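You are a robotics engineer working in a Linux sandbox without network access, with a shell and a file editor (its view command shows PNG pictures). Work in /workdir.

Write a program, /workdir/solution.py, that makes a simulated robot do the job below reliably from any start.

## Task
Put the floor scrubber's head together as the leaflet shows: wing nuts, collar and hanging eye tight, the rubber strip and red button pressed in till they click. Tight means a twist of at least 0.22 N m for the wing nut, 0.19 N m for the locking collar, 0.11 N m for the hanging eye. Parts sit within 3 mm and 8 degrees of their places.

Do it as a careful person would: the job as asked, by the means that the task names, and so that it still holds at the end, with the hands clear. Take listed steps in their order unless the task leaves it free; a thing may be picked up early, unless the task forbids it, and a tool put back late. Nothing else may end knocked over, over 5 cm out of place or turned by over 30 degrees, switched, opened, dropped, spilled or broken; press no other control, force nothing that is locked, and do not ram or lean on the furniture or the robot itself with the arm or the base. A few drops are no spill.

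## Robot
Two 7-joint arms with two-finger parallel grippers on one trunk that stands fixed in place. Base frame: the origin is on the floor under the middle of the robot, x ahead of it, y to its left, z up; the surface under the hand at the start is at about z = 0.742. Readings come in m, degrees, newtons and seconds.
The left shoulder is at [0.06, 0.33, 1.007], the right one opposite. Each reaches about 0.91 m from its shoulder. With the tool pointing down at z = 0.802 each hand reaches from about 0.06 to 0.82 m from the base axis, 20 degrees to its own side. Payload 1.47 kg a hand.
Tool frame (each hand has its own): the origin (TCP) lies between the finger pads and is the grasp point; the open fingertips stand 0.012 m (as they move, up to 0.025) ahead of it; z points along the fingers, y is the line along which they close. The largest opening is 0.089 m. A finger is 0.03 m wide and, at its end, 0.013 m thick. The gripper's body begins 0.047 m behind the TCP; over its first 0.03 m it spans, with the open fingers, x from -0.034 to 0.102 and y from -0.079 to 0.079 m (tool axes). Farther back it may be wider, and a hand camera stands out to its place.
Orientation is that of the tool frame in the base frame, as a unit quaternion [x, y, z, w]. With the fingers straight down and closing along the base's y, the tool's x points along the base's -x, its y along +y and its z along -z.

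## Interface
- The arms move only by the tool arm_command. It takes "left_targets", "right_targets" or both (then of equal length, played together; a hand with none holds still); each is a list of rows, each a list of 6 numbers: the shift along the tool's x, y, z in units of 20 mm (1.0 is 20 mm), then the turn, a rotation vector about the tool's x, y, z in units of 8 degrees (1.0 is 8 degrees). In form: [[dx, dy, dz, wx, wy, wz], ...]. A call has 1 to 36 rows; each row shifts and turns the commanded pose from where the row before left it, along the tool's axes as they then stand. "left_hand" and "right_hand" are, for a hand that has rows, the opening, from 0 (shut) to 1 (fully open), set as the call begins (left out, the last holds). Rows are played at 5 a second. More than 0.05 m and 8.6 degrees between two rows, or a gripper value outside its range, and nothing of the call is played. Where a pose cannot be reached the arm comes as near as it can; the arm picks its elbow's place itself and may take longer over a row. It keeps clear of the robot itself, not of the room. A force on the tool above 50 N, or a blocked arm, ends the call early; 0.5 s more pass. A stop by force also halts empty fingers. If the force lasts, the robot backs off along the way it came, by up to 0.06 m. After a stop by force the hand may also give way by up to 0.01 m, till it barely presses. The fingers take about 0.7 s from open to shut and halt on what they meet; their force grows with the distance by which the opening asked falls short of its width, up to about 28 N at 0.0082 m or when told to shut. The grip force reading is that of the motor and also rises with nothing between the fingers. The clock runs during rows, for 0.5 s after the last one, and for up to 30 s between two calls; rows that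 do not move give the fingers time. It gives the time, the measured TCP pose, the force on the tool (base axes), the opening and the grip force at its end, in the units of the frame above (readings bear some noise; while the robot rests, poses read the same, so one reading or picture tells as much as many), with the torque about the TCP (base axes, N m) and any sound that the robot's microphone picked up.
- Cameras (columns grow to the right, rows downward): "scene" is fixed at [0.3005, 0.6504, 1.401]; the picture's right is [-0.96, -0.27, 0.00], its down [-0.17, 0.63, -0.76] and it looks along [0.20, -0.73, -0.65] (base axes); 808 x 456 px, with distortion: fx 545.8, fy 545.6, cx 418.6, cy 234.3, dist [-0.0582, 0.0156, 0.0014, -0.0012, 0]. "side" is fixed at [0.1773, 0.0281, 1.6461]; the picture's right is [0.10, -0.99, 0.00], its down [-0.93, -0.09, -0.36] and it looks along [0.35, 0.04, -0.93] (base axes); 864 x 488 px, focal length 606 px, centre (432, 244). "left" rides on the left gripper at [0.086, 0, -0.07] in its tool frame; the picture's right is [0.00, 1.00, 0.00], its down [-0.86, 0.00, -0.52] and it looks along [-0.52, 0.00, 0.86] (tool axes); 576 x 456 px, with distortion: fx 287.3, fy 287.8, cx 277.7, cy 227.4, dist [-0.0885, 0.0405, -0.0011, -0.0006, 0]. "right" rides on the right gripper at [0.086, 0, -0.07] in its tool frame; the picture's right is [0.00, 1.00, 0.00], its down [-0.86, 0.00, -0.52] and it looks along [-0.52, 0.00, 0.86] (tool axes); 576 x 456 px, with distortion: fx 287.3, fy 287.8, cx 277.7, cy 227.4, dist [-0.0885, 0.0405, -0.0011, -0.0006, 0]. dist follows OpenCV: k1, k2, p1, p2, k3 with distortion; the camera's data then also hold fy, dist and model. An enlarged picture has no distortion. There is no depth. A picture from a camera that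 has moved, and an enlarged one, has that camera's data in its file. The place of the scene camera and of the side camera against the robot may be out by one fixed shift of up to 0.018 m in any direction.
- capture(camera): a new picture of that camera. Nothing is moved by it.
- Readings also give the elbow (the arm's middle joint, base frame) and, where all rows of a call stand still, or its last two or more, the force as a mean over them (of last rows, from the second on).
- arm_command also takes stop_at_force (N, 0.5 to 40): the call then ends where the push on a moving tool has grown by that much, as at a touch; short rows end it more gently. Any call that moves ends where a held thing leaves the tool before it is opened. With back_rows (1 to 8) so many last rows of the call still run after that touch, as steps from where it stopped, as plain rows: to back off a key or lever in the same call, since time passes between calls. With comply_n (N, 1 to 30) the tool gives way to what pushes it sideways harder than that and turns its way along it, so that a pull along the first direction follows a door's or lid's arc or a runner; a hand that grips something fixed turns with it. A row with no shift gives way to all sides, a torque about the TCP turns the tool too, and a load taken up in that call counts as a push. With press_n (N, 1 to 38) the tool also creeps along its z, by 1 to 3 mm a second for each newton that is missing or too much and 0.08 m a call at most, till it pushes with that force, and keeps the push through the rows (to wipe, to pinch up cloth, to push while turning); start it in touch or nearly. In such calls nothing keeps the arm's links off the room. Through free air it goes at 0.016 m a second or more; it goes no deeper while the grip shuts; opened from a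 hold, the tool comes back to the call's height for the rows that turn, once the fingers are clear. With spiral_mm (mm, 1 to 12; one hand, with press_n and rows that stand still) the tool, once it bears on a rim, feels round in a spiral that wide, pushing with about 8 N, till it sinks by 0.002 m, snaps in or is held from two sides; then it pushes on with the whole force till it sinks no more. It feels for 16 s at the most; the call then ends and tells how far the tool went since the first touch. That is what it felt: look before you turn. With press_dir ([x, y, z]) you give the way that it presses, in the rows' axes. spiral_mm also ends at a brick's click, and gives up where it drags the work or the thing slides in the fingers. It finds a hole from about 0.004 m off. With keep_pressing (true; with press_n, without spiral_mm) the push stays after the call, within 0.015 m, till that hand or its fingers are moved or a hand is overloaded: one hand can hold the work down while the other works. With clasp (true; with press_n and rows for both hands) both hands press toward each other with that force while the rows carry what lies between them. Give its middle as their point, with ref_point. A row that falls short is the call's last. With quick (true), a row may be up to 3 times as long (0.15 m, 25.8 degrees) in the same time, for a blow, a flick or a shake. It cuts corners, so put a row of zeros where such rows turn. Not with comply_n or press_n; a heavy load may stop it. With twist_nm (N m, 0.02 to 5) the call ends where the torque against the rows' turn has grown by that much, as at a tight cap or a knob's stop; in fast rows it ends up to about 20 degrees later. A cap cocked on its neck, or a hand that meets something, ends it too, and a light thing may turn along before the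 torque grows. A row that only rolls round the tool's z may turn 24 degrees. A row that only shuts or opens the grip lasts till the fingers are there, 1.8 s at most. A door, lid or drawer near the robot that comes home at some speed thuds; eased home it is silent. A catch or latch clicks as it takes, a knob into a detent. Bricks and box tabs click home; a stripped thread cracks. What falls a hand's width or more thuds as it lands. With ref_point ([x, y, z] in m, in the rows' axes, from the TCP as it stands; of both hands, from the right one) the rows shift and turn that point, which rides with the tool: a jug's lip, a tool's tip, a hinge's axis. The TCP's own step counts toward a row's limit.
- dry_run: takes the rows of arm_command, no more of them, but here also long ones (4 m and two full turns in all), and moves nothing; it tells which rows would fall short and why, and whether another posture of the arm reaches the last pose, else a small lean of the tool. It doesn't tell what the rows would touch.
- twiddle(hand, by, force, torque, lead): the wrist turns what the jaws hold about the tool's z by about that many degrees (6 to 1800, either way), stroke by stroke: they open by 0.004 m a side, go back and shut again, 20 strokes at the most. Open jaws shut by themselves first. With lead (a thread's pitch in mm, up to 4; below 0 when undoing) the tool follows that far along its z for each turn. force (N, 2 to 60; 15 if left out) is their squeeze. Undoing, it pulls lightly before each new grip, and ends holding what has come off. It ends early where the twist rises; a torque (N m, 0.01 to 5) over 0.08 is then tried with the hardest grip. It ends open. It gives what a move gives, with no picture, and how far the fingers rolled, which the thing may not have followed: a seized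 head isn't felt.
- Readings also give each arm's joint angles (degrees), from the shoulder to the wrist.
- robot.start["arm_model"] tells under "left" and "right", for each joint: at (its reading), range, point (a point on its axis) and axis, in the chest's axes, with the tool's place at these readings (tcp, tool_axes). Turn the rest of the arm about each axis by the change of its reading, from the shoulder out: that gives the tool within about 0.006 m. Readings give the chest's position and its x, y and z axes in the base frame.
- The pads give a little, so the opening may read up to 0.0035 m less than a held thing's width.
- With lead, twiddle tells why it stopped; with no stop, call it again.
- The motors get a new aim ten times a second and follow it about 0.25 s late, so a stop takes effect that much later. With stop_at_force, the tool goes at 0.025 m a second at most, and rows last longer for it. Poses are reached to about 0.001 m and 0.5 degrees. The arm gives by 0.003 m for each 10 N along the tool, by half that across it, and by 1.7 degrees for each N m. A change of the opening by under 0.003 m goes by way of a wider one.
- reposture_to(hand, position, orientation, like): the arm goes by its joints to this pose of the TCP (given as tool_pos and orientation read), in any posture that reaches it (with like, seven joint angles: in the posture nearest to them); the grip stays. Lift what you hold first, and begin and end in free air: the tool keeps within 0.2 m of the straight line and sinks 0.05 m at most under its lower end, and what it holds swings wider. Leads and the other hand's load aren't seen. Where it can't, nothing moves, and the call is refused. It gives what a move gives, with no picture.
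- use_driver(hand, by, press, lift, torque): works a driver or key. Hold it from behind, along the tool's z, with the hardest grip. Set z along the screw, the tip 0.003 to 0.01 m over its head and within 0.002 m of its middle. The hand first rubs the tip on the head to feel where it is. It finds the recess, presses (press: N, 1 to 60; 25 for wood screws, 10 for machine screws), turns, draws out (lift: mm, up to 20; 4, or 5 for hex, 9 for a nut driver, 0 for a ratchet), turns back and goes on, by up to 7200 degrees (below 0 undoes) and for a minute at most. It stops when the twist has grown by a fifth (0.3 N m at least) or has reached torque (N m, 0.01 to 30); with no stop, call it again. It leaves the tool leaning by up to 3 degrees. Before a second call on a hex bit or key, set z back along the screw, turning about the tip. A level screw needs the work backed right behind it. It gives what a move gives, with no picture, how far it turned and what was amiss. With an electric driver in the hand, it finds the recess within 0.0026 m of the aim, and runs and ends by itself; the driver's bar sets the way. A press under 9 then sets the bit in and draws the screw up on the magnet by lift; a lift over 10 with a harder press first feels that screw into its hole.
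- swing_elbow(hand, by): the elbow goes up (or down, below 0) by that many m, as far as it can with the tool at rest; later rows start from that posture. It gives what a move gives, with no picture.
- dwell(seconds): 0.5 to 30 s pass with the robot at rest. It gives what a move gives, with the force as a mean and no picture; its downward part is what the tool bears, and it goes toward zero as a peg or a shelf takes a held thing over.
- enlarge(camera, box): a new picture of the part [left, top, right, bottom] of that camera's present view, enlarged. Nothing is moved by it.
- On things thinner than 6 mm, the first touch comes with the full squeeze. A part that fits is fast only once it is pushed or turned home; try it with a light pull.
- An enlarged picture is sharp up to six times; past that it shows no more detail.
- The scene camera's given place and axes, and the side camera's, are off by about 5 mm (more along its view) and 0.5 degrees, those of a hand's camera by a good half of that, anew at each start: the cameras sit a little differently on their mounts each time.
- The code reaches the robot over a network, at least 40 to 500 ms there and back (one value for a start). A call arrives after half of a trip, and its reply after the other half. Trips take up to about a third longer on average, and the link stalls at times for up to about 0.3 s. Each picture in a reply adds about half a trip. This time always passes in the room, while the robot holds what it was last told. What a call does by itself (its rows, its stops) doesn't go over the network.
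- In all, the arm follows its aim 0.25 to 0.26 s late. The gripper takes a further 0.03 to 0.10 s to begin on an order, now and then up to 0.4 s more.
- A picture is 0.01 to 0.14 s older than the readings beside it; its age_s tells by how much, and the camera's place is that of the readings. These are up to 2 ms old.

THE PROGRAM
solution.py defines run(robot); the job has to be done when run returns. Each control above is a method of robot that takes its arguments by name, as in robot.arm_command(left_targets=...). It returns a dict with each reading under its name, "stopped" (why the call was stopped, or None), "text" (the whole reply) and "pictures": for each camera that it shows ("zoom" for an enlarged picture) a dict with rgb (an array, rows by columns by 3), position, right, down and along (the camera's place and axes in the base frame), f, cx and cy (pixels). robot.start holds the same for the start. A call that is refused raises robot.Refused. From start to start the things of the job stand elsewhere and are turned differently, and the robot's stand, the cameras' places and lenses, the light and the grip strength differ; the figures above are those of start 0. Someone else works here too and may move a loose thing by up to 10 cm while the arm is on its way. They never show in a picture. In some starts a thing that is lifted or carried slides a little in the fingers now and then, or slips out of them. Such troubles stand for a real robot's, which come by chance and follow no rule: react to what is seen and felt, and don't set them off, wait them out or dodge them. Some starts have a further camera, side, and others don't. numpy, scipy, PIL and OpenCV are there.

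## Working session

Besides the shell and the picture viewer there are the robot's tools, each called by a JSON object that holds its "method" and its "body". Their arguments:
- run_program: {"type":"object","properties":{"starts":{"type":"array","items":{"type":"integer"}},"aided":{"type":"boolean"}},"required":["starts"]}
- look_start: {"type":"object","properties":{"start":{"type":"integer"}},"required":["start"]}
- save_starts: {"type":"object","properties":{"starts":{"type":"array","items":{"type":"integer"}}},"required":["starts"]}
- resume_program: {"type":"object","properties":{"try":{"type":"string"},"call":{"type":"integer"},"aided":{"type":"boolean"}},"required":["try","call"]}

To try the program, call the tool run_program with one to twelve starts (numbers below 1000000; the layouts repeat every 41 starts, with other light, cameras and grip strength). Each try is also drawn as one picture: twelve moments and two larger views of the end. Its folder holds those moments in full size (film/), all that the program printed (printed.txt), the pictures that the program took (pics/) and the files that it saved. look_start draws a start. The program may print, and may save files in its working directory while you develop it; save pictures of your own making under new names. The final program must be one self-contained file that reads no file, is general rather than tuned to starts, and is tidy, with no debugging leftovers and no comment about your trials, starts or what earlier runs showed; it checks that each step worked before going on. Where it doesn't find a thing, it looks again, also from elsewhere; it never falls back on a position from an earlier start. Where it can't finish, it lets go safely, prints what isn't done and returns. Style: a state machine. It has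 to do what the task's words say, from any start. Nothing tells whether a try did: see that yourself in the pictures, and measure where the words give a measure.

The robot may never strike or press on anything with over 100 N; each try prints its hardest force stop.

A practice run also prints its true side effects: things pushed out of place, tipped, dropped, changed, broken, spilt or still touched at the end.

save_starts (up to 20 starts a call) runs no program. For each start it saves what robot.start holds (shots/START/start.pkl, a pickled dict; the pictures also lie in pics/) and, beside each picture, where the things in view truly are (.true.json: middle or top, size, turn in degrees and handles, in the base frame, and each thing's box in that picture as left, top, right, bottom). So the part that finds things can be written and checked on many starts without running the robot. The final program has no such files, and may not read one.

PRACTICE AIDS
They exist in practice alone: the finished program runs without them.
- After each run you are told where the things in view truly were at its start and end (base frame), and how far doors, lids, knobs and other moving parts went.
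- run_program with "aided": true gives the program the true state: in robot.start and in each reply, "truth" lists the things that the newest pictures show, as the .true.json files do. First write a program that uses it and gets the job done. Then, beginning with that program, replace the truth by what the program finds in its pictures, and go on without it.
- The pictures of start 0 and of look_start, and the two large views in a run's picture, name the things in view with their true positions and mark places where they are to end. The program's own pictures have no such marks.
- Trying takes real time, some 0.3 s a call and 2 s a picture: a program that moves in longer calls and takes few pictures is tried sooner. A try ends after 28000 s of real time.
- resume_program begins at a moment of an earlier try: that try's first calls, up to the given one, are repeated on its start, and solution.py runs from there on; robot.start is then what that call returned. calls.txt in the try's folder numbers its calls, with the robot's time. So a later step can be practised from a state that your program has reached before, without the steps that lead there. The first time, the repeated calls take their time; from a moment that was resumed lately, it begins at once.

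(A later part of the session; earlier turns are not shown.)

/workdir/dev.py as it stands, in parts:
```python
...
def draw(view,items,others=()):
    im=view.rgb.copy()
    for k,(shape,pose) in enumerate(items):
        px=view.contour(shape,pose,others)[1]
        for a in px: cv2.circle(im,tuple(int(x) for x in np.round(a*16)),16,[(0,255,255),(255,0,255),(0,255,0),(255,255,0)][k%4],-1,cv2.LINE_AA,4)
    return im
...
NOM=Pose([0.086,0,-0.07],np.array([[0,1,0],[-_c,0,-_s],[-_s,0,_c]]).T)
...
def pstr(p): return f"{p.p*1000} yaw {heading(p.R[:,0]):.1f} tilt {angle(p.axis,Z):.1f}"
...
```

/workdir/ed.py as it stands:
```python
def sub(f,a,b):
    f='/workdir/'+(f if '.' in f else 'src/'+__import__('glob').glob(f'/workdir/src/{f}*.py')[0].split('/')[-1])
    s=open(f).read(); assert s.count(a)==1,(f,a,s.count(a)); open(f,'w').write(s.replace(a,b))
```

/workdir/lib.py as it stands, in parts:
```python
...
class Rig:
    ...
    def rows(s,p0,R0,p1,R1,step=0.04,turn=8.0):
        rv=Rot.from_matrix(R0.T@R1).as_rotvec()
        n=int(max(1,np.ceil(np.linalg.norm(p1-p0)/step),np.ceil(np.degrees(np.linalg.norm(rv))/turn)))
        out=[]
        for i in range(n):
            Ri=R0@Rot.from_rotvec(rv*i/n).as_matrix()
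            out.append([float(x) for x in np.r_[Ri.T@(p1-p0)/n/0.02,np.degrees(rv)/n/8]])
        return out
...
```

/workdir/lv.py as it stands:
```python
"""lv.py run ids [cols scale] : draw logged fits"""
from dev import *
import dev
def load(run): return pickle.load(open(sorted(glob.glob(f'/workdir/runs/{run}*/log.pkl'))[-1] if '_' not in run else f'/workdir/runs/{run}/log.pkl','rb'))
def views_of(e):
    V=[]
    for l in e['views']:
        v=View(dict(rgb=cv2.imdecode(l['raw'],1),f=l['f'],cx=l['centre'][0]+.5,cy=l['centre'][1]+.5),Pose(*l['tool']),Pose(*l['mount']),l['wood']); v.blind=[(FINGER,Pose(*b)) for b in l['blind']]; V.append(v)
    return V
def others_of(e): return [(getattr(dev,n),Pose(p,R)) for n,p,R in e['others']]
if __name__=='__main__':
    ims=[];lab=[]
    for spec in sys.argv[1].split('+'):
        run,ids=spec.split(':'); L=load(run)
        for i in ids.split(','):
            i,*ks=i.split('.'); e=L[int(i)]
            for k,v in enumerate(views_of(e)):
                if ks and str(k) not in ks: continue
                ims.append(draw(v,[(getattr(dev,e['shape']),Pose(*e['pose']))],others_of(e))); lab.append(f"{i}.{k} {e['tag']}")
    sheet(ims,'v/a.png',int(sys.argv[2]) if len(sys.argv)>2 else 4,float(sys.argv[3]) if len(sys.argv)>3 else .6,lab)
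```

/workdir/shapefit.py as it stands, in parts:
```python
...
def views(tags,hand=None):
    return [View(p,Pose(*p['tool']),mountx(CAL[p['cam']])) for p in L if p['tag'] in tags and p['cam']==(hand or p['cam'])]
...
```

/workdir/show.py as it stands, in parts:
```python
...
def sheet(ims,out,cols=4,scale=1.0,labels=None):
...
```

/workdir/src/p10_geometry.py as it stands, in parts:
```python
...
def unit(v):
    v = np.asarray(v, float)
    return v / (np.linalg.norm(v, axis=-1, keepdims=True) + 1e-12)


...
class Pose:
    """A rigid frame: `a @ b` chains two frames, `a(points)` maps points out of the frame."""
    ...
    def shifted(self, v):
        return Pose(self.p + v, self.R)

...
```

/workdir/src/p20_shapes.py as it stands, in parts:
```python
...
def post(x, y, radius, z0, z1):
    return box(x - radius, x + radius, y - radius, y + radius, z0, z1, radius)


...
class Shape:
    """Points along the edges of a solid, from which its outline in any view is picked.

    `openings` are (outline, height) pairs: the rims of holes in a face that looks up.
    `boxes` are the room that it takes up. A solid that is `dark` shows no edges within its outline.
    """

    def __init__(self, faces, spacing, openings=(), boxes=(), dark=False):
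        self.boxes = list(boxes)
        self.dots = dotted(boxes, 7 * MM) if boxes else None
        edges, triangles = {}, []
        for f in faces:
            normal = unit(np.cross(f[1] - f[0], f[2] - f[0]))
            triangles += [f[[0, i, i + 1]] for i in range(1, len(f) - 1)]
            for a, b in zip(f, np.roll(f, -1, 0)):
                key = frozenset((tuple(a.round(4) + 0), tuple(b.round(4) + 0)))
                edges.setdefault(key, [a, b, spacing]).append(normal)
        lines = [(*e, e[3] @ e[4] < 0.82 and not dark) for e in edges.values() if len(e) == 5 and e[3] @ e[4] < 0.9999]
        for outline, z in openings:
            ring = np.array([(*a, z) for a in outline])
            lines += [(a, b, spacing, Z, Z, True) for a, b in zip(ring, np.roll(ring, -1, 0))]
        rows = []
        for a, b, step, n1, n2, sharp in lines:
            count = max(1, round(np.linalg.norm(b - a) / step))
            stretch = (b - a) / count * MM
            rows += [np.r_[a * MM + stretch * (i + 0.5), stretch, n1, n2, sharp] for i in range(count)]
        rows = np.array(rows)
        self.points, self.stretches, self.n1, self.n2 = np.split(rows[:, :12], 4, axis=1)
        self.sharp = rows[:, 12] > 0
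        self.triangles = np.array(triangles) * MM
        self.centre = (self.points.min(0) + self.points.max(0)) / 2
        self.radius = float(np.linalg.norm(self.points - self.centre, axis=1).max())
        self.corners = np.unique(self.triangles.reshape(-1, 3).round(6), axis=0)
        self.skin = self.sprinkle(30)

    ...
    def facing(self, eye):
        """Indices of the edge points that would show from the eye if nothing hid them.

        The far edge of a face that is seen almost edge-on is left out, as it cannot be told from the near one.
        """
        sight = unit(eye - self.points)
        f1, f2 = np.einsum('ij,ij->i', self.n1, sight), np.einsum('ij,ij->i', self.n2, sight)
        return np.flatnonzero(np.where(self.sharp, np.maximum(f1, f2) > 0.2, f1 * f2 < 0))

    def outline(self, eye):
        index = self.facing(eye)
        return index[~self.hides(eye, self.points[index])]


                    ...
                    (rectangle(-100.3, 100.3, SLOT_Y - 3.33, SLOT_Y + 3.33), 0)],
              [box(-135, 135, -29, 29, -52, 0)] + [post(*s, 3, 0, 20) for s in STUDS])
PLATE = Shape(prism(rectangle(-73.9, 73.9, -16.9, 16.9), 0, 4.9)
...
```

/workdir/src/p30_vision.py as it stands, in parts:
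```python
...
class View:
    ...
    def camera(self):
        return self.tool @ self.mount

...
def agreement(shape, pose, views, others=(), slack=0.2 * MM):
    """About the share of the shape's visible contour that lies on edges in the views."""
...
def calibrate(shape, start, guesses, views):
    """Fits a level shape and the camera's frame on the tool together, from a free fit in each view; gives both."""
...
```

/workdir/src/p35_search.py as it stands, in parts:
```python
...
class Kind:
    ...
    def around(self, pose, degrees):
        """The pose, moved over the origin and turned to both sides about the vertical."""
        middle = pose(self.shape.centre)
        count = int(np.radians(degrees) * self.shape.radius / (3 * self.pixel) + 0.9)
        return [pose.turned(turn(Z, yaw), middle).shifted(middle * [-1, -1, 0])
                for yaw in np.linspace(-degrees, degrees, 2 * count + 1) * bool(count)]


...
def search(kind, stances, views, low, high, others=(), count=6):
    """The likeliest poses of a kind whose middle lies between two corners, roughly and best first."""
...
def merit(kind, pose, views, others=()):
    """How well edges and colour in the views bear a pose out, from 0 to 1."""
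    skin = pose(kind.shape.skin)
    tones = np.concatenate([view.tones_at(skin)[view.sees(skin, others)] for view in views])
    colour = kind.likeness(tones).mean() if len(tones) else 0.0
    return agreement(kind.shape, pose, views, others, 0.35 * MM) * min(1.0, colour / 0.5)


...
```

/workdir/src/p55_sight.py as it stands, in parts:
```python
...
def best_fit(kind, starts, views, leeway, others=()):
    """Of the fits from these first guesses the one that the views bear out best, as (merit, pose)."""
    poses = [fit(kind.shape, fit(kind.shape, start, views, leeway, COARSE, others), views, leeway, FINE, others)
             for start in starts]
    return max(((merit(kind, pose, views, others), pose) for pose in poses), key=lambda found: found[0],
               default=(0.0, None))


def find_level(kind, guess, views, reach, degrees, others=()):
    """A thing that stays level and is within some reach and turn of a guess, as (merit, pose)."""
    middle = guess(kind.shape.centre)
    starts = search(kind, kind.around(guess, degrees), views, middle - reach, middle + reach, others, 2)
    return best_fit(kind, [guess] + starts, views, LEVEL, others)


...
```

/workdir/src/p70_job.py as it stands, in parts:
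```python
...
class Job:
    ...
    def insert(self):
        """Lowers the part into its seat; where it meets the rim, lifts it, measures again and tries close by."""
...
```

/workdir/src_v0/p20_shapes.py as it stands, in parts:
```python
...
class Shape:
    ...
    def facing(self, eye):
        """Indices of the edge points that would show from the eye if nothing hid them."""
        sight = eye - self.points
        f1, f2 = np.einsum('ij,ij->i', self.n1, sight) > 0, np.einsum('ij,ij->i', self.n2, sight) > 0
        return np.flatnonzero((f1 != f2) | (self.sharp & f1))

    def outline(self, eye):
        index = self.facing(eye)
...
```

```bash
cd /workdir && python lv.py 028_start26:3,7 4 0.75; ls -d runs/*/log.pkl | wc -l; ls -d runs/*/log.pkl | tr '\n' ' '
```

```text
23
runs/006_start0/log.pkl runs/007_start0/log.pkl runs/008_start26/log.pkl runs/009_start26/log.pkl runs/010_start26/log.pkl runs/011_start26/log.pkl runs/012_start26/log.pkl runs/013_start26/log.pkl runs/014_start26/log.pkl runs/015_start26/log.pkl runs/016_start26/log.pkl runs/017_start26/log.pkl runs/018_start26/log.pkl runs/019_start26/log.pkl runs/020_start26/log.pkl runs/021_start26/log.pkl runs/022_start26/log.pkl runs/026_start1/log.pkl runs/026_start14/log.pkl runs/028_start1/log.pkl runs/028_start21/log.pkl runs/028_start26/log.pkl runs/028_start5/log.pkl 
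```

View /workdir/v/a.png

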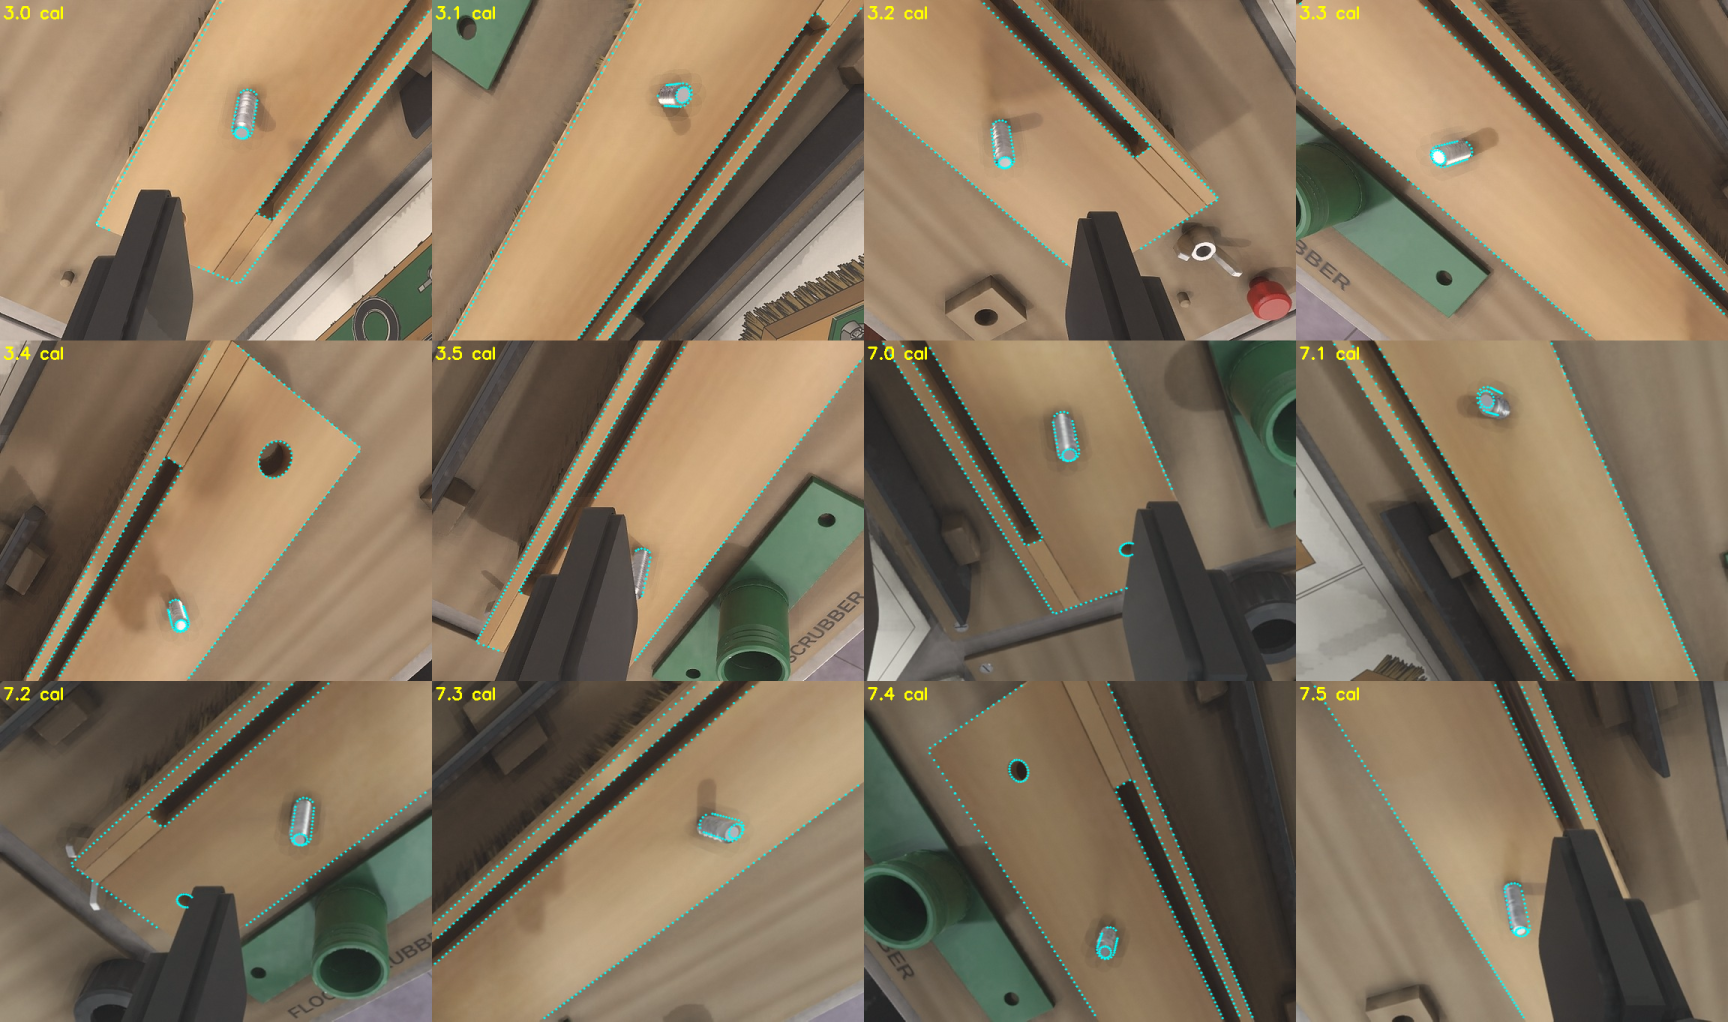

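```bash
cd /workdir && ls shots | tr '\n' ' '; ls shots/26 shots/26/pics; python - <<'EOF'
import json,glob
T=json.load(open(glob.glob('/workdir/shots/26/pics/*scene.true.json')[0]))
print(T if not isinstance(T,list) else [t for t in T if 'block' in t['name']])
EOF
nproc; cat layouts.py | head -30
```

```text
0 1 10 11 12 13 14 15 16 17 18 19 2 20 21 22 23 24 25 26 27 28 29 3 4 5 6 7 8 9 shots/26:
pics
start.pkl

shots/26/pics:
000_left.json
000_left.png
000_left.true.json
000_right.json
000_right.png
000_right.true.json
000_scene.json
000_scene.png
000_scene.true.json
000_side.json
000_side.png
000_side.true.json
{'time_s': 0.0, 'things': [{'name': 'scrubber block', 'centre': [0.599, 0.09, 0.78], 'size': [0.27, 0.058, 0.072], 'yaw': -85.0, 'tilt': 0, 'foot_top_z': [0.744, 0.816], 'box': [415, 187, 517, 354]}, {'name': 'socket plate', 'centre': [0.512, 0.186, 0.766], 'size': [0.148, 0.034, 0.044], 'yaw': -86.0, 'tilt': 0, 'foot_top_z': [0.744, 0.788], 'box': [421, 173, 474, 245]}, {'name': 'collet', 'centre': [0.482, 0.069, 0.755], 'size': [0.03, 0.03, 0.021], 'yaw': 120.0, 'tilt': 0, 'foot_top_z': [0.744, 0.765], 'box': [389, 238, 408, 258]}, {'name': 'wing nut', 'centre': [0.601, 0.258, 0.754], 'size': [0.034, 0.014, 0.02], 'yaw': -29.0, 'tilt': 0, 'foot_top_z': [0.744, 0.764], 'box': [507, 187, 520, 203]}, {'name': 'wing nut', 'centre': [0.617, -0.105, 0.754], 'size': [0.034, 0.014, 0.02], 'yaw': 119.0, 'tilt': 0, 'foot_top_z': [0.744, 0.764], 'box': [413, 367, 422, 390]}, {'name': 'locking collar', 'centre': [0.537, 0.309, 0.755], 'size': [0.04, 0.04, 0.022], 'yaw': -179.0, 'tilt': 0, 'foot_top_z': [0.744, 0.766], 'box': [480, 150, 504, 174]}, {'name': 'rubber strip', 'centre': [0.66, 0.14, 0.76], 'size': [0.2, 0.006, 0.032], 'yaw': -90.0, 'tilt': 0, 'foot_top_z': [0.744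, 0.776], 'box': [486, 211, 543, 316]}, {'name': 'colour button', 'centre': [0.627, -0.151, 0.753], 'size': [0.018, 0.018, 0.018], 'yaw': -52.0, 'tilt': 0, 'foot_top_z': [0.744, 0.762], 'box': [401, 403, 413, 418]}, {'name': 'hanging eye', 'centre': [0.491, -0.129, 0.763], 'size': [0.027, 0.012, 0.037], 'yaw': 24.0, 'tilt': 0, 'foot_top_z': [0.744, 0.781], 'box': [326, 344, 343, 355]}, {'name': 'rail post', 'centre': [0.415, -0.238, 0.827], 'size': [0.018, 0.018, 0.166], 'yaw': -90.0, 'tilt': 0, 'foot_top_z': [0.744, 0.91], 'box': [211, 350, 255, 394]}, {'name': 'rail post', 'centre': [0.415, -0.298, 0.827], 'size': [0.018, 0.018, 0.166], 'yaw': -90.0, 'tilt': 0, 'foot_top_z': [0.744, 0.91], 'box': [177, 392, 227, 432]}, {'name': 'short peg', 'centre': [0.325, -0.238, 0.782], 'size': [0.012, 0.012, 0.076], 'yaw': -90.0, 'tilt': 0, 'foot_top_z': [0.744, 0.82], 'box': [182, 339, 205, 361]}, {'name': 'short peg', 'centre': [0.325, -0.295, 0.782], 'size': [0.012, 0.012, 0.076], 'yaw': -90.0, 'tilt': 0, 'foot_top_z': [0.744, 0.82], 'box': [153, 374, 179, 395]}, {'name': 'short peg', 'centre': [0.26, -0.238, 0.782], 'size': [0.012, 0.012, 0.076], 'yaw': -90.0, 'tilt': 0, 'foot_top_z': [0.744, 0.82], 'box': [147, 317, 173, 340]}, {'name': 'new washer', 'centre': [0.525, 0.38, 0.757], 'size': [0.017, 0.017, 0.027], 'yaw': -90.0, 'tilt': 0, 'foot_top_z': [0.744, 0.771], 'box': [498, 127, 508, 141]}, {'name': 'short peg', 'centre': [0.26, -0.295, 0.782], 'size': [0.012, 0.012, 0.076], 'yaw': -90.0, 'tilt': 0, 'foot_top_z': [0.744, 0.82], 'box': [119, 350, 146, 372]}]}
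2
import json,glob,pickle,sys,os
import numpy as np
def truth(s):
    T={}
    for f in glob.glob(f'/workdir/shots/{s}/pics/*.true.json'):
        for t in json.load(open(f))['things']:
            T[(t['name'],tuple(t['centre']))]=t
    return list(T.values())
if __name__=='__main__':
  short={'scrubber block':'B','socket plate':'P','collet':'ct','wing nut':'n','locking collar':'cr','colour button':'b','hanging eye':'e'}
  for s in range(30):
    T=truth(s); S=[t for t in T if t['name']=='rubber strip']
    if not S: print(s,'no strip'); continue
    S=S[0]; D=np.array(S['centre'][:2])-.085
    out=[f"{s:2d} D({D[0]*1000:.0f},{D[1]*1000:.0f}) sy{S['yaw']}/t{S['tilt']}"]
    for n,k in short.items():
        for t in T:
            if t['name']==n:
                c=(np.array(t['centre'][:2])-D)*1000
                out.append(f"{k}({c[0]:.0f},{c[1]:.0f}"+(f",y{t['yaw']}" if k in 'BP' else '')+(f",T{t['tilt']}" if t['tilt']>3 else '')+")")
    print(' '.join(out))
```

```bash
cd /workdir && cat > tcal.py <<'EOF'
"""offline test of the calibration on logged views"""
from lv import *
from layouts import truth
import copy
FK=copy.copy(BLOCK_KIND); FK.pixel=1*MM
def old(pair,g):
    level=find_level(BLOCK_KIND,g,pair,0.016,4)[1]
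    starts=[level.shifted(f*MM*unit(level.p-pair[0].camera.p)) for f in(-5,0,5)]
    return level,best_fit(BLOCK_KIND,starts,pair,ASKEW)
def new(pair,g):
    level=find_level(BLOCK_KIND,g,pair,0.016,4)[1]
    m=level(BLOCK.centre); out=[]
    for dz in np.arange(-9,10,3):
        out+=search(FK,[s.shifted(dz*MM*Z) for s in FK.around(level,.5)],pair,m-.012,m+.012,count=1)
    P=[fit(BLOCK,s,pair,ASKEW,FINE) for s in out]
    return level,max(((merit(BLOCK_KIND,p,pair),p) for p in P),key=lambda f:f[0])
def new2(pair,g):
    level=find_level(BLOCK_KIND,g,pair,0.016,4)[1]
    ray=unit(level.p-pair[0].camera.p)
    P=[fit(BLOCK,level.shifted((f*ray+a*level.R[:,1])*MM),pair,ASKEW,FINE) for f in (-9,-6,-3,0,3,6,9) for a in (-1,1)]
    return level,max(((merit(BLOCK_KIND,p,pair),p) for p in P),key=lambda f:f[0])
if __name__=='__main__':
  for run in sys.argv[2:]:
    L=load(run)
    for k,e in enumerate(L):
        if e['tag']!='cal': continue
        for f in sys.argv[1].split(','):
            t0=time.time(); V=views_of(e); views=[];guesses=[];qs=[]
            for j in range(3):
                pair=V[2*j:2*j+2]; g=Pose(*L[k-3+j]['guess'])
                for v in pair: v.mount=Pose(*L[k-3+j]['views'][0]['mount'])
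                level,(q,p)=globals()[f](pair,g); qs.append(q); views+=pair; guesses+=[p]*2
            b,m=calibrate(BLOCK,level,guesses,views); d=NOM.inv@m
            print(run,k,f,np.round(qs,2),pstr(b)[:36],d.p*1000,Rotation.from_matrix(d.R).as_rotvec(degrees=True),[round(agreement(BLOCK,b,views[k:k+2]),2) for k in(0,2,4)],'%.0fs'%(time.time()-t0),flush=True)
EOF
(python tcal.py old,new,new2 028_start26 028_start1 028_start5 > /tmp/c1.txt &  python tcal.py old,new,new2 028_start21 026_start1 026_start14 > /tmp/c2.txt; wait); cat /tmp/c1.txt /tmp/c2.txt
```

```text
028_start26 3 old [0.33 0.64 0.48] [599.04  91.55 796.  ] yaw -85.5 til [ 3.06 -1.41 -2.68] [ 0.45 -0.4  -0.23] [0.3, 0.19, 0.45] 5s
028_start26 3 new [0.66 0.65 0.68] [599.04  90.34 796.  ] yaw -85.5 til [ 0.79 -1.97 -5.65] [0.16 0.06 0.06] [0.6, 0.43, 0.69] 8s
028_start26 3 new2 [0.67 0.65 0.68] [599.04  90.34 796.  ] yaw -85.5 til [ 0.79 -1.97 -5.65] [0.16 0.06 0.06] [0.6, 0.43, 0.69] 5s
028_start26 7 old [0.41 0.57 0.47] [598.88  89.56 796.  ] yaw -85.4 til [-2.67  1.4  -1.01] [-0.21  0.8   0.44] [0.4, 0.29, 0.44] 3s
028_start26 7 new [0.48 0.59 0.47] [598.96  90.04 796.  ] yaw -85.4 til [-2.21  1.3  -1.78] [-0.26  0.66  0.36] [0.45, 0.35, 0.46] 7s
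028_start26 7 new2 [0.59 0.58 0.47] [598.94  89.95 796.  ] yaw -85.4 til [-2.35  1.29 -1.65] [-0.26  0.7   0.39] [0.41, 0.33, 0.46] 6s
028_start1 3 old [0.43 0.63 0.62] [641.15  32.99 796.  ] yaw -84.0 til [-0.53  1.96 -4.18] [ 0.24 -0.22 -0.15] [0.54, 0.4, 0.49] 4s
028_start1 3 new [0.55 0.64 0.64] [641.16  32.91 796.  ] yaw -84.1 til [-0.94  2.12 -4.55] [ 0.28 -0.12 -0.09] [0.45, 0.5, 0.59] 7s
028_start1 3 new2 [0.42 0.63 0.63] [641.15  32.98 796.  ] yaw -84.0 til [-0.55  1.96 -4.2 ] [ 0.24 -0.21 -0.15] [0.54, 0.41, 0.5] 5s
028_start1 7 old [0.38 0.63 0.45] [641.21  32.05 796.  ] yaw -84.2 til [-1.42  0.33 -3.42] [0.07 0.75 0.41] [0.27, 0.19, 0.36] 3s
028_start1 7 new [0.62 0.63 0.64] [640.82  32.59 796.  ] yaw -84.1 til [ 1.35 -0.08 -5.38] [-0.13  0.21  0.07] [0.6, 0.55, 0.64] 6s
028_start1 7 new2 [0.63 0.65 0.64] [640.82  32.58 796.  ] yaw -84.1 til [ 1.37 -0.08 -5.37] [-0.13  0.2   0.07] [0.6, 0.55, 0.64] 5s
028_start5 3 old [0.42 0.6  0.51] [583.32   1.24 796.  ] yaw -87.7 til [1.61 0.21 2.6 ] [ 0.54 -0.35 -0.4 ] [0.37, 0.25, 0.49] 5s
028_start5 3 new [0.46 0.6  0.62] [583.31   0.65 796.  ] yaw -87.7 til [-0.06  0.03  1.34] [ 0.43  0.05 -0.16] [0.59, 0.44, 0.61] 8s
028_start5 3 new2 [0.65 0.54 0.62] [583.31   0.65 796.  ] yaw -87.7 til [-0.06  0.03  1.35] [ 0.43  0.05 -0.16] [0.59, 0.44, 0.6] 5s
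028_start5 7 old [0.35 0.62 0.65] [583.36   0.52 796.  ] yaw -87.9 til [ 0.15 -2.28 -2.9 ] [-0.24  0.17 -0.11] [0.56, 0.5, 0.6] 3s
028_start5 7 new [0.63 0.63 0.65] [583.37   0.5  796.  ] yaw -87.9 til [ 0.18 -2.25 -2.95] [-0.23  0.17 -0.11] [0.57, 0.5, 0.55] 6s
028_start5 7 new2 [0.63 0.63 0.64] [583.37   0.49 796.  ] yaw -87.9 til [ 0.18 -2.24 -2.95] [-0.23  0.17 -0.11] [0.57, 0.5, 0.55] 4s
028_start21 3 old [0.65 0.61 0.71] [696.71 133.7  796.  ] yaw -90.1 til [ 0.32 -0.1   1.01] [ 0.1  -0.03  0.01] [0.36, 0.61, 0.69] 5s
028_start21 3 new [0.66 0.61 0.71] [696.71 133.7  796.  ] yaw -90.1 til [ 0.32 -0.11  1.01] [ 0.1  -0.03  0.01] [0.36, 0.6, 0.69] 7s
028_start21 3 new2 [0.66 0.61 0.71] [696.71 133.7  796.  ] yaw -90.1 til [ 0.32 -0.11  1.01] [ 0.1  -0.03  0.01] [0.36, 0.6, 0.69] 5s
028_start21 7 old [0.69 0.66 0.66] [696.83 133.88 796.  ] yaw -90.1 til [-1.24 -2.58  3.18] [-0.1   0.12  0.07] [0.52, 0.62, 0.59] 3s
028_start21 7 new [0.69 0.67 0.67] [696.83 133.88 796.  ] yaw -90.1 til [-1.24 -2.58  3.18] [-0.1   0.12  0.07] [0.52, 0.62, 0.59] 7s
028_start21 7 new2 [0.7  0.62 0.67] [696.83 133.88 796.  ] yaw -90.1 til [-1.24 -2.58  3.18] [-0.1   0.12  0.07] [0.52, 0.62, 0.59] 6s
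026_start1 3 old [0.44 0.63 0.68] [641.03  32.8  796.  ] yaw -84.1 til [-1.43  2.16 -4.23] [ 0.33 -0.06 -0.05] [0.58, 0.6, 0.66] 3s
026_start1 3 new [0.56 0.64 0.67] [641.03  32.79 796.  ] yaw -84.1 til [-1.44  2.16 -4.24] [ 0.33 -0.06 -0.05] [0.58, 0.6, 0.66] 7s
026_start1 3 new2 [0.43 0.64 0.68] [641.03  32.8  796.  ] yaw -84.1 til [-1.43  2.16 -4.23] [ 0.33 -0.06 -0.05] [0.58, 0.6, 0.66] 4s
026_start1 7 old [0.39 0.6  0.42] [641.15  32.29 796.  ] yaw -84.2 til [-1.33  0.45 -3.14] [0.15 0.76 0.42] [0.21, 0.2, 0.32] 3s
026_start1 7 new [0.63 0.59 0.62] [640.83  32.76 796.  ] yaw -84.1 til [ 1.61 -0.16 -5.55] [-0.13  0.17  0.05] [0.59, 0.29, 0.42] 6s
026_start1 7 new2 [0.63 0.65 0.61] [640.83  32.75 796.  ] yaw -84.1 til [ 1.62 -0.16 -5.55] [-0.13  0.17  0.05] [0.59, 0.29, 0.42] 4s
026_start1 11 old [0.43 0.64 0.66] [640.92  32.81 796.  ] yaw -84.0 til [-1.29  1.36 -4.28] [ 0.13 -0.07 -0.06] [0.54, 0.65, 0.62] 3s
026_start1 11 new [0.43 0.66 0.67] [640.92  32.8  796.  ] yaw -84.0 til [-1.3   1.36 -4.28] [ 0.13 -0.07 -0.06] [0.53, 0.65, 0.62] 6s
026_start1 11 new2 [0.47 0.66 0.67] [640.92  32.8  796.  ] yaw -84.0 til [-1.3   1.37 -4.28] [ 0.13 -0.07 -0.06] [0.53, 0.65, 0.62] 5s
026_start1 15 old [0.38 0.59 0.42] [641.31  32.08 796.  ] yaw -84.2 til [-1.81 -0.11 -2.93] [-0.    0.85  0.47] [0.22, 0.19, 0.36] 3s
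026_start1 15 new [0.6  0.56 0.6 ] [640.92  32.83 796.  ] yaw -84.1 til [ 1.38 -0.64 -5.43] [-0.27  0.2   0.07] [0.47, 0.47, 0.6] 6s
026_start1 15 new2 [0.6  0.63 0.6 ] [640.92  32.8  796.  ] yaw -84.1 til [ 1.38 -0.66 -5.39] [-0.28  0.2   0.07] [0.49, 0.49, 0.59] 4s
026_start14 3 old [0.54 0.47 0.68] [599.23 116.01 796.  ] yaw -88.6 til [ 1.85 -0.4  -3.86] [-0.35 -0.09 -0.23] [0.44, 0.6, 0.66] 4s
026_start14 3 new [0.55 0.48 0.67] [599.23 116.01 796.  ] yaw -88.6 til [ 1.85 -0.4  -3.86] [-0.35 -0.09 -0.23] [0.44, 0.6, 0.66] 6s
026_start14 3 new2 [0.56 0.51 0.67] [599.23 116.01 796.  ] yaw -88.6 til [ 1.84 -0.4  -3.86] [-0.35 -0.09 -0.23] [0.44, 0.6, 0.66] 4s
026_start14 7 old [0.63 0.62 0.67] [599.59 116.19 796.  ] yaw -88.3 til [-1.53 -2.13  0.66] [-0.    0.18  0.07] [0.55, 0.58, 0.63] 3s
026_start14 7 new [0.63 0.62 0.67] [599.59 116.19 796.  ] yaw -88.3 til [-1.53 -2.13  0.66] [-0.    0.18  0.07] [0.55, 0.58, 0.63] 6s
026_start14 7 new2 [0.63 0.61 0.67] [599.59 116.19 796.  ] yaw -88.3 til [-1.53 -2.13  0.66] [-0.    0.18  0.07] [0.55, 0.58, 0.63] 4s
```

```bash
cd /workdir && cat > /tmp/t8.py <<'EOF'
import sys; sys.path.insert(0,'/workdir')
from tcal import *
ims=[]
for run,k in (('028_start26',7),('028_start1',3)):
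    L=load(run); e=L[k]
    V=views_of(e); views=[];guesses=[]
    m0=Pose(*L[k-3]['views'][0]['mount'])
    for j in range(3):
        pair=V[2*j:2*j+2]; g=Pose(*L[k-3+j]['guess'])
        for v in pair: v.mount=m0
        level,(q,p)=new2(pair,g); views+=pair; guesses+=[p]*2; print(q,pstr(p))
        ims+=[draw(v,[(BLOCK,p)]) for v in pair]
    best=None
    for drop in range(3):
        for v in views: v.mount=m0
        keep=[i for i in range(6) if i//2!=drop]
        b,m=calibrate(BLOCK,level,[guesses[i] for i in keep],[views[i] for i in keep])
        for v in views: v.mount=m
        d=NOM.inv@m; a=[round(agreement(BLOCK,b,views[k:k+2]),2) for k in(0,2,4)]
        print(drop,pstr(b)[:36],d.p*1000,Rotation.from_matrix(d.R).as_rotvec(degrees=True),a)
sheet(ims[:6],'v/a.png',3,1.0,[str(i) for i in range(6)])
EOF
python /tmp/t8.py
```

```text
0.5943262321608535 [598.13  89.14 793.22] yaw -85.3 tilt 0.2
0.5816408322301604 [599.39  89.4  793.01] yaw -85.3 tilt 0.2
0.46931619078799713 [600.21  90.88 794.94] yaw -85.4 tilt 0.1
0 [599.08  90.32 796.  ] yaw -85.4 til [-1.91  1.68 -1.79] [-0.08  0.59  0.32] [0.29, 0.47, 0.44]
1 [598.9   89.19 796.  ] yaw -85.4 til [-0.05  0.58 -0.31] [-0.44  0.08  0.01] [0.38, 0.15, 0.44]
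2 [598.63  90.1  796.  ] yaw -85.3 til [-0.28  1.83 -2.42] [-0.14  0.28  0.13] [0.56, 0.54, 0.28]
0.417291844547425 [640.2   34.   792.21] yaw -84.0 tilt 0.1
0.634682094778995 [640.91  32.6  790.37] yaw -84.1 tilt 0.0
0.6265206878696105 [641.42  33.54 790.86] yaw -84.0 tilt 0.1
0 [641.39  32.84 796.  ] yaw -84.1 til [-1.11  1.63 -4.61] [ 0.22 -0.1  -0.08] [0.21, 0.61, 0.62]
1 [641.03  33.54 796.  ] yaw -84.0 til [-0.91  1.01 -3.37] [ 0.04 -0.05 -0.05] [0.45, 0.22, 0.49]
2 [640.89  32.72 796.  ] yaw -84.1 til [-1.34  1.96 -4.28] [ 0.21 -0.1  -0.08] [0.57, 0.62, 0.14]
```

View /workdir/v/a.png

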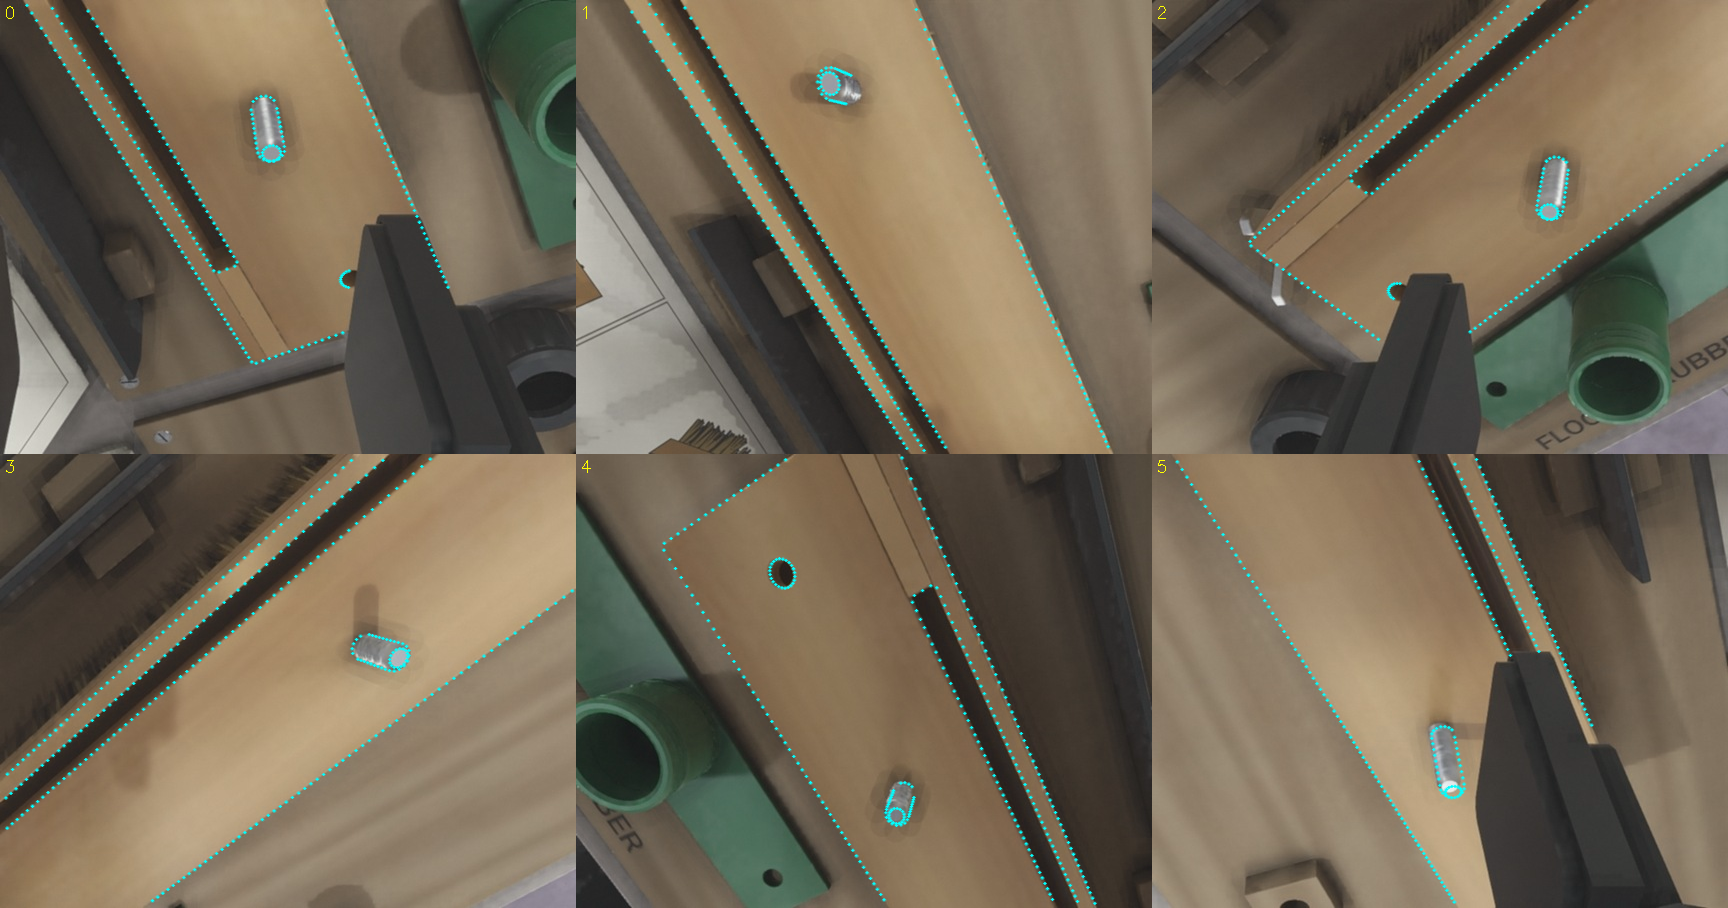

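```bash
cd /workdir && cat > /tmp/e2.py <<'EOF'
import sys; sys.path.insert(0,'/workdir')
from ed import sub
sub('p20','''        """Indices of the edge points that would show from the eye if nothing hid them.

        The far edge of a face that is seen almost edge-on is left out, as it cannot be told from the near one.
        """
        sight = unit(eye - self.points)
        f1, f2 = np.einsum('ij,ij->i', self.n1, sight), np.einsum('ij,ij->i', self.n2, sight)
        return np.flatnonzero(np.where(self.sharp, np.maximum(f1, f2) > 0.2, f1 * f2 < 0))
''','''        """Indices of the edge points that would show from the eye if nothing hid them."""
        slants = np.einsum('ikj,ij->ki', self.normals, unit(eye - self.points))
        front = slants > 0
        vague = np.any(front & (slants < self.glancing), axis=0)
        return np.flatnonzero(np.where(self.sharp, front.any(0) & ~vague, front[0] != front[1]))
''')
sub('p20','''    `boxes` are the room that it takes up. A solid that is `dark` shows no edges within its outline.
    """

    def __init__(self, faces, spacing, openings=(), boxes=(), dark=False):
        self.boxes = list(boxes)
''','''    `boxes` are the room that it takes up. A solid that is `dark` shows no edges within its outline.
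    The edges of a face cannot be told apart when it is seen at a slant whose sine is below `glancing`.
    """

    def __init__(self, faces, spacing, openings=(), boxes=(), dark=False, glancing=0.0):
        self.boxes, self.glancing = list(boxes), glancing
''')
sub('p20','''        self.points, self.stretches, self.n1, self.n2 = np.split(rows[:, :12], 4, axis=1)
''','''        self.points, self.stretches, self.normals = rows[:, :3], rows[:, 3:6], rows[:, 6:12].reshape(-1, 2, 3)
''')
sub('p20','''[post(*s, 3, 0, 20) for s in STUDS])''','''[post(*s, 3, 0, 20) for s in STUDS], glancing=0.25)''')
EOF
python /tmp/e2.py; grep -n "\.n1\|\.n2" src/*.py *.py | head
(python tcal.py old,new,new2 028_start26 028_start1 028_start5 > /tmp/c1.txt &  python tcal.py old,new,new2 028_start21 026_start1 026_start14 > /tmp/c2.txt; wait); cat /tmp/c1.txt /tmp/c2.txt
```

```text
028_start26 3 old [0.7  0.66 0.72] [599.08  90.36 796.  ] yaw -85.5 til [ 0.67 -1.94 -5.59] [0.17 0.1  0.08] [0.65, 0.47, 0.72] 2s
028_start26 3 new [0.68 0.66 0.71] [599.08  90.36 796.  ] yaw -85.5 til [ 0.67 -1.94 -5.59] [0.17 0.1  0.08] [0.65, 0.47, 0.72] 6s
028_start26 3 new2 [0.67 0.66 0.71] [599.08  90.36 796.  ] yaw -85.5 til [ 0.67 -1.95 -5.59] [0.17 0.1  0.08] [0.65, 0.48, 0.72] 4s
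028_start26 7 old [0.66 0.62 0.58] [598.78  90.2  796.  ] yaw -85.3 til [-0.74  1.59 -2.27] [-0.21  0.35  0.17] [0.57, 0.61, 0.55] 2s
028_start26 7 new [0.65 0.61 0.59] [598.78  90.2  796.  ] yaw -85.3 til [-0.74  1.58 -2.27] [-0.21  0.35  0.17] [0.58, 0.61, 0.55] 6s
028_start26 7 new2 [0.65 0.63 0.59] [598.78  90.2  796.  ] yaw -85.3 til [-0.74  1.58 -2.27] [-0.21  0.35  0.17] [0.57, 0.61, 0.55] 4s
028_start1 3 old [0.67 0.66 0.66] [641.16  32.9  796.  ] yaw -84.1 til [-1.27  2.19 -4.66] [ 0.29 -0.05 -0.04] [0.49, 0.53, 0.63] 3s
028_start1 3 new [0.66 0.66 0.65] [641.16  32.9  796.  ] yaw -84.1 til [-1.27  2.19 -4.66] [ 0.29 -0.05 -0.04] [0.49, 0.53, 0.63] 6s
028_start1 3 new2 [0.44 0.66 0.65] [641.16  32.9  796.  ] yaw -84.1 til [-1.26  2.19 -4.66] [ 0.29 -0.05 -0.05] [0.49, 0.53, 0.63] 4s
028_start1 7 old [0.64 0.68 0.67] [640.86  32.59 796.  ] yaw -84.1 til [ 1.59 -0.05 -5.26] [-0.12  0.13  0.03] [0.6, 0.64, 0.67] 2s
028_start1 7 new [0.64 0.68 0.67] [640.86  32.59 796.  ] yaw -84.1 til [ 1.59 -0.05 -5.26] [-0.12  0.13  0.03] [0.6, 0.64, 0.67] 5s
028_start1 7 new2 [0.64 0.68 0.67] [640.86  32.59 796.  ] yaw -84.1 til [ 1.59 -0.05 -5.26] [-0.12  0.13  0.03] [0.6, 0.64, 0.67] 4s
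028_start5 3 old [0.69 0.69 0.69] [583.32   0.68 796.  ] yaw -87.7 til [-0.19  0.1   1.45] [ 0.44  0.08 -0.13] [0.67, 0.47, 0.65] 2s
028_start5 3 new [0.69 0.7  0.68] [583.32   0.68 796.  ] yaw -87.7 til [-0.19  0.1   1.45] [ 0.44  0.08 -0.13] [0.67, 0.47, 0.65] 5s
028_start5 3 new2 [0.69 0.69 0.68] [583.32   0.68 796.  ] yaw -87.7 til [-0.19  0.1   1.45] [ 0.44  0.08 -0.13] [0.67, 0.47, 0.65] 3s
028_start5 7 old [0.68 0.68 0.7 ] [583.38   0.53 796.  ] yaw -87.9 til [ 0.19 -2.3  -2.79] [-0.25  0.16 -0.12] [0.61, 0.55, 0.67] 3s
028_start5 7 new [0.67 0.68 0.7 ] [583.38   0.53 796.  ] yaw -87.9 til [ 0.19 -2.3  -2.79] [-0.25  0.16 -0.12] [0.61, 0.55, 0.67] 5s
028_start5 7 new2 [0.67 0.68 0.7 ] [583.38   0.53 796.  ] yaw -87.9 til [ 0.19 -2.3  -2.79] [-0.25  0.16 -0.12] [0.61, 0.55, 0.67] 4s
028_start21 3 old [0.62 0.61 0.71] [696.7  133.73 796.  ] yaw -90.1 til [ 0.3  -0.08  1.07] [ 0.1  -0.02 -0.  ] [0.43, 0.58, 0.68] 3s
028_start21 3 new [0.61 0.61 0.71] [696.7  133.72 796.  ] yaw -90.1 til [ 0.3  -0.08  1.07] [ 0.1  -0.02 -0.  ] [0.43, 0.58, 0.68] 6s
028_start21 3 new2 [0.62 0.63 0.71] [696.7  133.72 796.  ] yaw -90.1 til [ 0.3  -0.08  1.07] [ 0.1  -0.02 -0.  ] [0.43, 0.58, 0.68] 5s
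028_start21 7 old [0.69 0.67 0.66] [696.83 133.89 796.  ] yaw -90.1 til [-1.17 -2.58  3.24] [-0.11  0.1   0.06] [0.53, 0.63, 0.6] 3s
028_start21 7 new [0.69 0.67 0.67] [696.83 133.89 796.  ] yaw -90.1 til [-1.17 -2.58  3.24] [-0.11  0.1   0.06] [0.53, 0.63, 0.6] 6s
028_start21 7 new2 [0.7  0.67 0.67] [696.83 133.89 796.  ] yaw -90.1 til [-1.17 -2.58  3.24] [-0.11  0.1   0.06] [0.53, 0.63, 0.6] 5s
026_start1 3 old [0.67 0.65 0.68] [641.04  32.79 796.  ] yaw -84.1 til [-1.57  2.2  -4.24] [ 0.33 -0.03 -0.03] [0.66, 0.61, 0.66] 3s
026_start1 3 new [0.65 0.65 0.68] [641.04  32.79 796.  ] yaw -84.1 til [-1.57  2.2  -4.24] [ 0.33 -0.03 -0.03] [0.66, 0.61, 0.66] 6s
026_start1 3 new2 [0.43 0.65 0.68] [641.04  32.8  796.  ] yaw -84.1 til [-1.57  2.21 -4.24] [ 0.33 -0.03 -0.03] [0.66, 0.61, 0.66] 5s
026_start1 7 old [0.64 0.66 0.65] [640.83  32.83 796.  ] yaw -84.1 til [ 1.74 -0.23 -5.35] [-0.15  0.13  0.03] [0.6, 0.29, 0.61] 2s
026_start1 7 new [0.63 0.67 0.65] [640.83  32.83 796.  ] yaw -84.1 til [ 1.74 -0.23 -5.35] [-0.15  0.13  0.03] [0.6, 0.29, 0.61] 5s
026_start1 7 new2 [0.62 0.66 0.65] [640.83  32.83 796.  ] yaw -84.1 til [ 1.73 -0.24 -5.35] [-0.15  0.13  0.03] [0.6, 0.29, 0.61] 4s
026_start1 11 old [0.68 0.69 0.66] [640.91  32.77 796.  ] yaw -84.1 til [-1.59  1.48 -4.34] [ 0.15 -0.   -0.02] [0.6, 0.65, 0.61] 2s
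026_start1 11 new [0.68 0.69 0.66] [640.91  32.78 796.  ] yaw -84.1 til [-1.59  1.48 -4.34] [ 0.15 -0.   -0.02] [0.6, 0.65, 0.61] 5s
026_start1 11 new2 [0.68 0.69 0.66] [640.91  32.77 796.  ] yaw -84.1 til [-1.59  1.48 -4.34] [ 0.15 -0.   -0.02] [0.6, 0.65, 0.61] 5s
026_start1 15 old [0.6  0.65 0.63] [640.96  32.75 796.  ] yaw -84.1 til [ 1.43 -0.66 -5.23] [-0.28  0.18  0.05] [0.54, 0.61, 0.61] 3s
026_start1 15 new [0.61 0.65 0.63] [640.96  32.75 796.  ] yaw -84.1 til [ 1.43 -0.66 -5.23] [-0.28  0.18  0.05] [0.54, 0.61, 0.61] 5s
026_start1 15 new2 [0.59 0.65 0.62] [640.96  32.76 796.  ] yaw -84.1 til [ 1.43 -0.66 -5.23] [-0.28  0.18  0.05] [0.54, 0.6, 0.61] 3s
026_start14 3 old [0.56 0.56 0.69] [599.22 116.04 796.  ] yaw -88.6 til [ 1.73 -0.38 -3.8 ] [-0.35 -0.06 -0.22] [0.46, 0.64, 0.67] 2s
026_start14 3 new [0.56 0.57 0.67] [599.22 116.04 796.  ] yaw -88.6 til [ 1.73 -0.38 -3.8 ] [-0.35 -0.06 -0.22] [0.46, 0.64, 0.67] 5s
026_start14 3 new2 [0.5  0.57 0.67] [599.22 116.04 796.  ] yaw -88.6 til [ 1.73 -0.39 -3.8 ] [-0.35 -0.06 -0.22] [0.46, 0.64, 0.67] 4s
026_start14 7 old [0.63 0.62 0.67] [599.59 116.17 796.  ] yaw -88.3 til [-1.46 -2.13  0.71] [-0.    0.17  0.06] [0.57, 0.58, 0.64] 2s
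026_start14 7 new [0.63 0.62 0.67] [599.59 116.17 796.  ] yaw -88.3 til [-1.46 -2.13  0.71] [-0.    0.17  0.06] [0.57, 0.58, 0.64] 5s
026_start14 7 new2 [0.64 0.62 0.67] [599.59 116.17 796.  ] yaw -88.3 til [-1.46 -2.13  0.71] [-0.    0.17  0.06] [0.57, 0.58, 0.64] 4s
```

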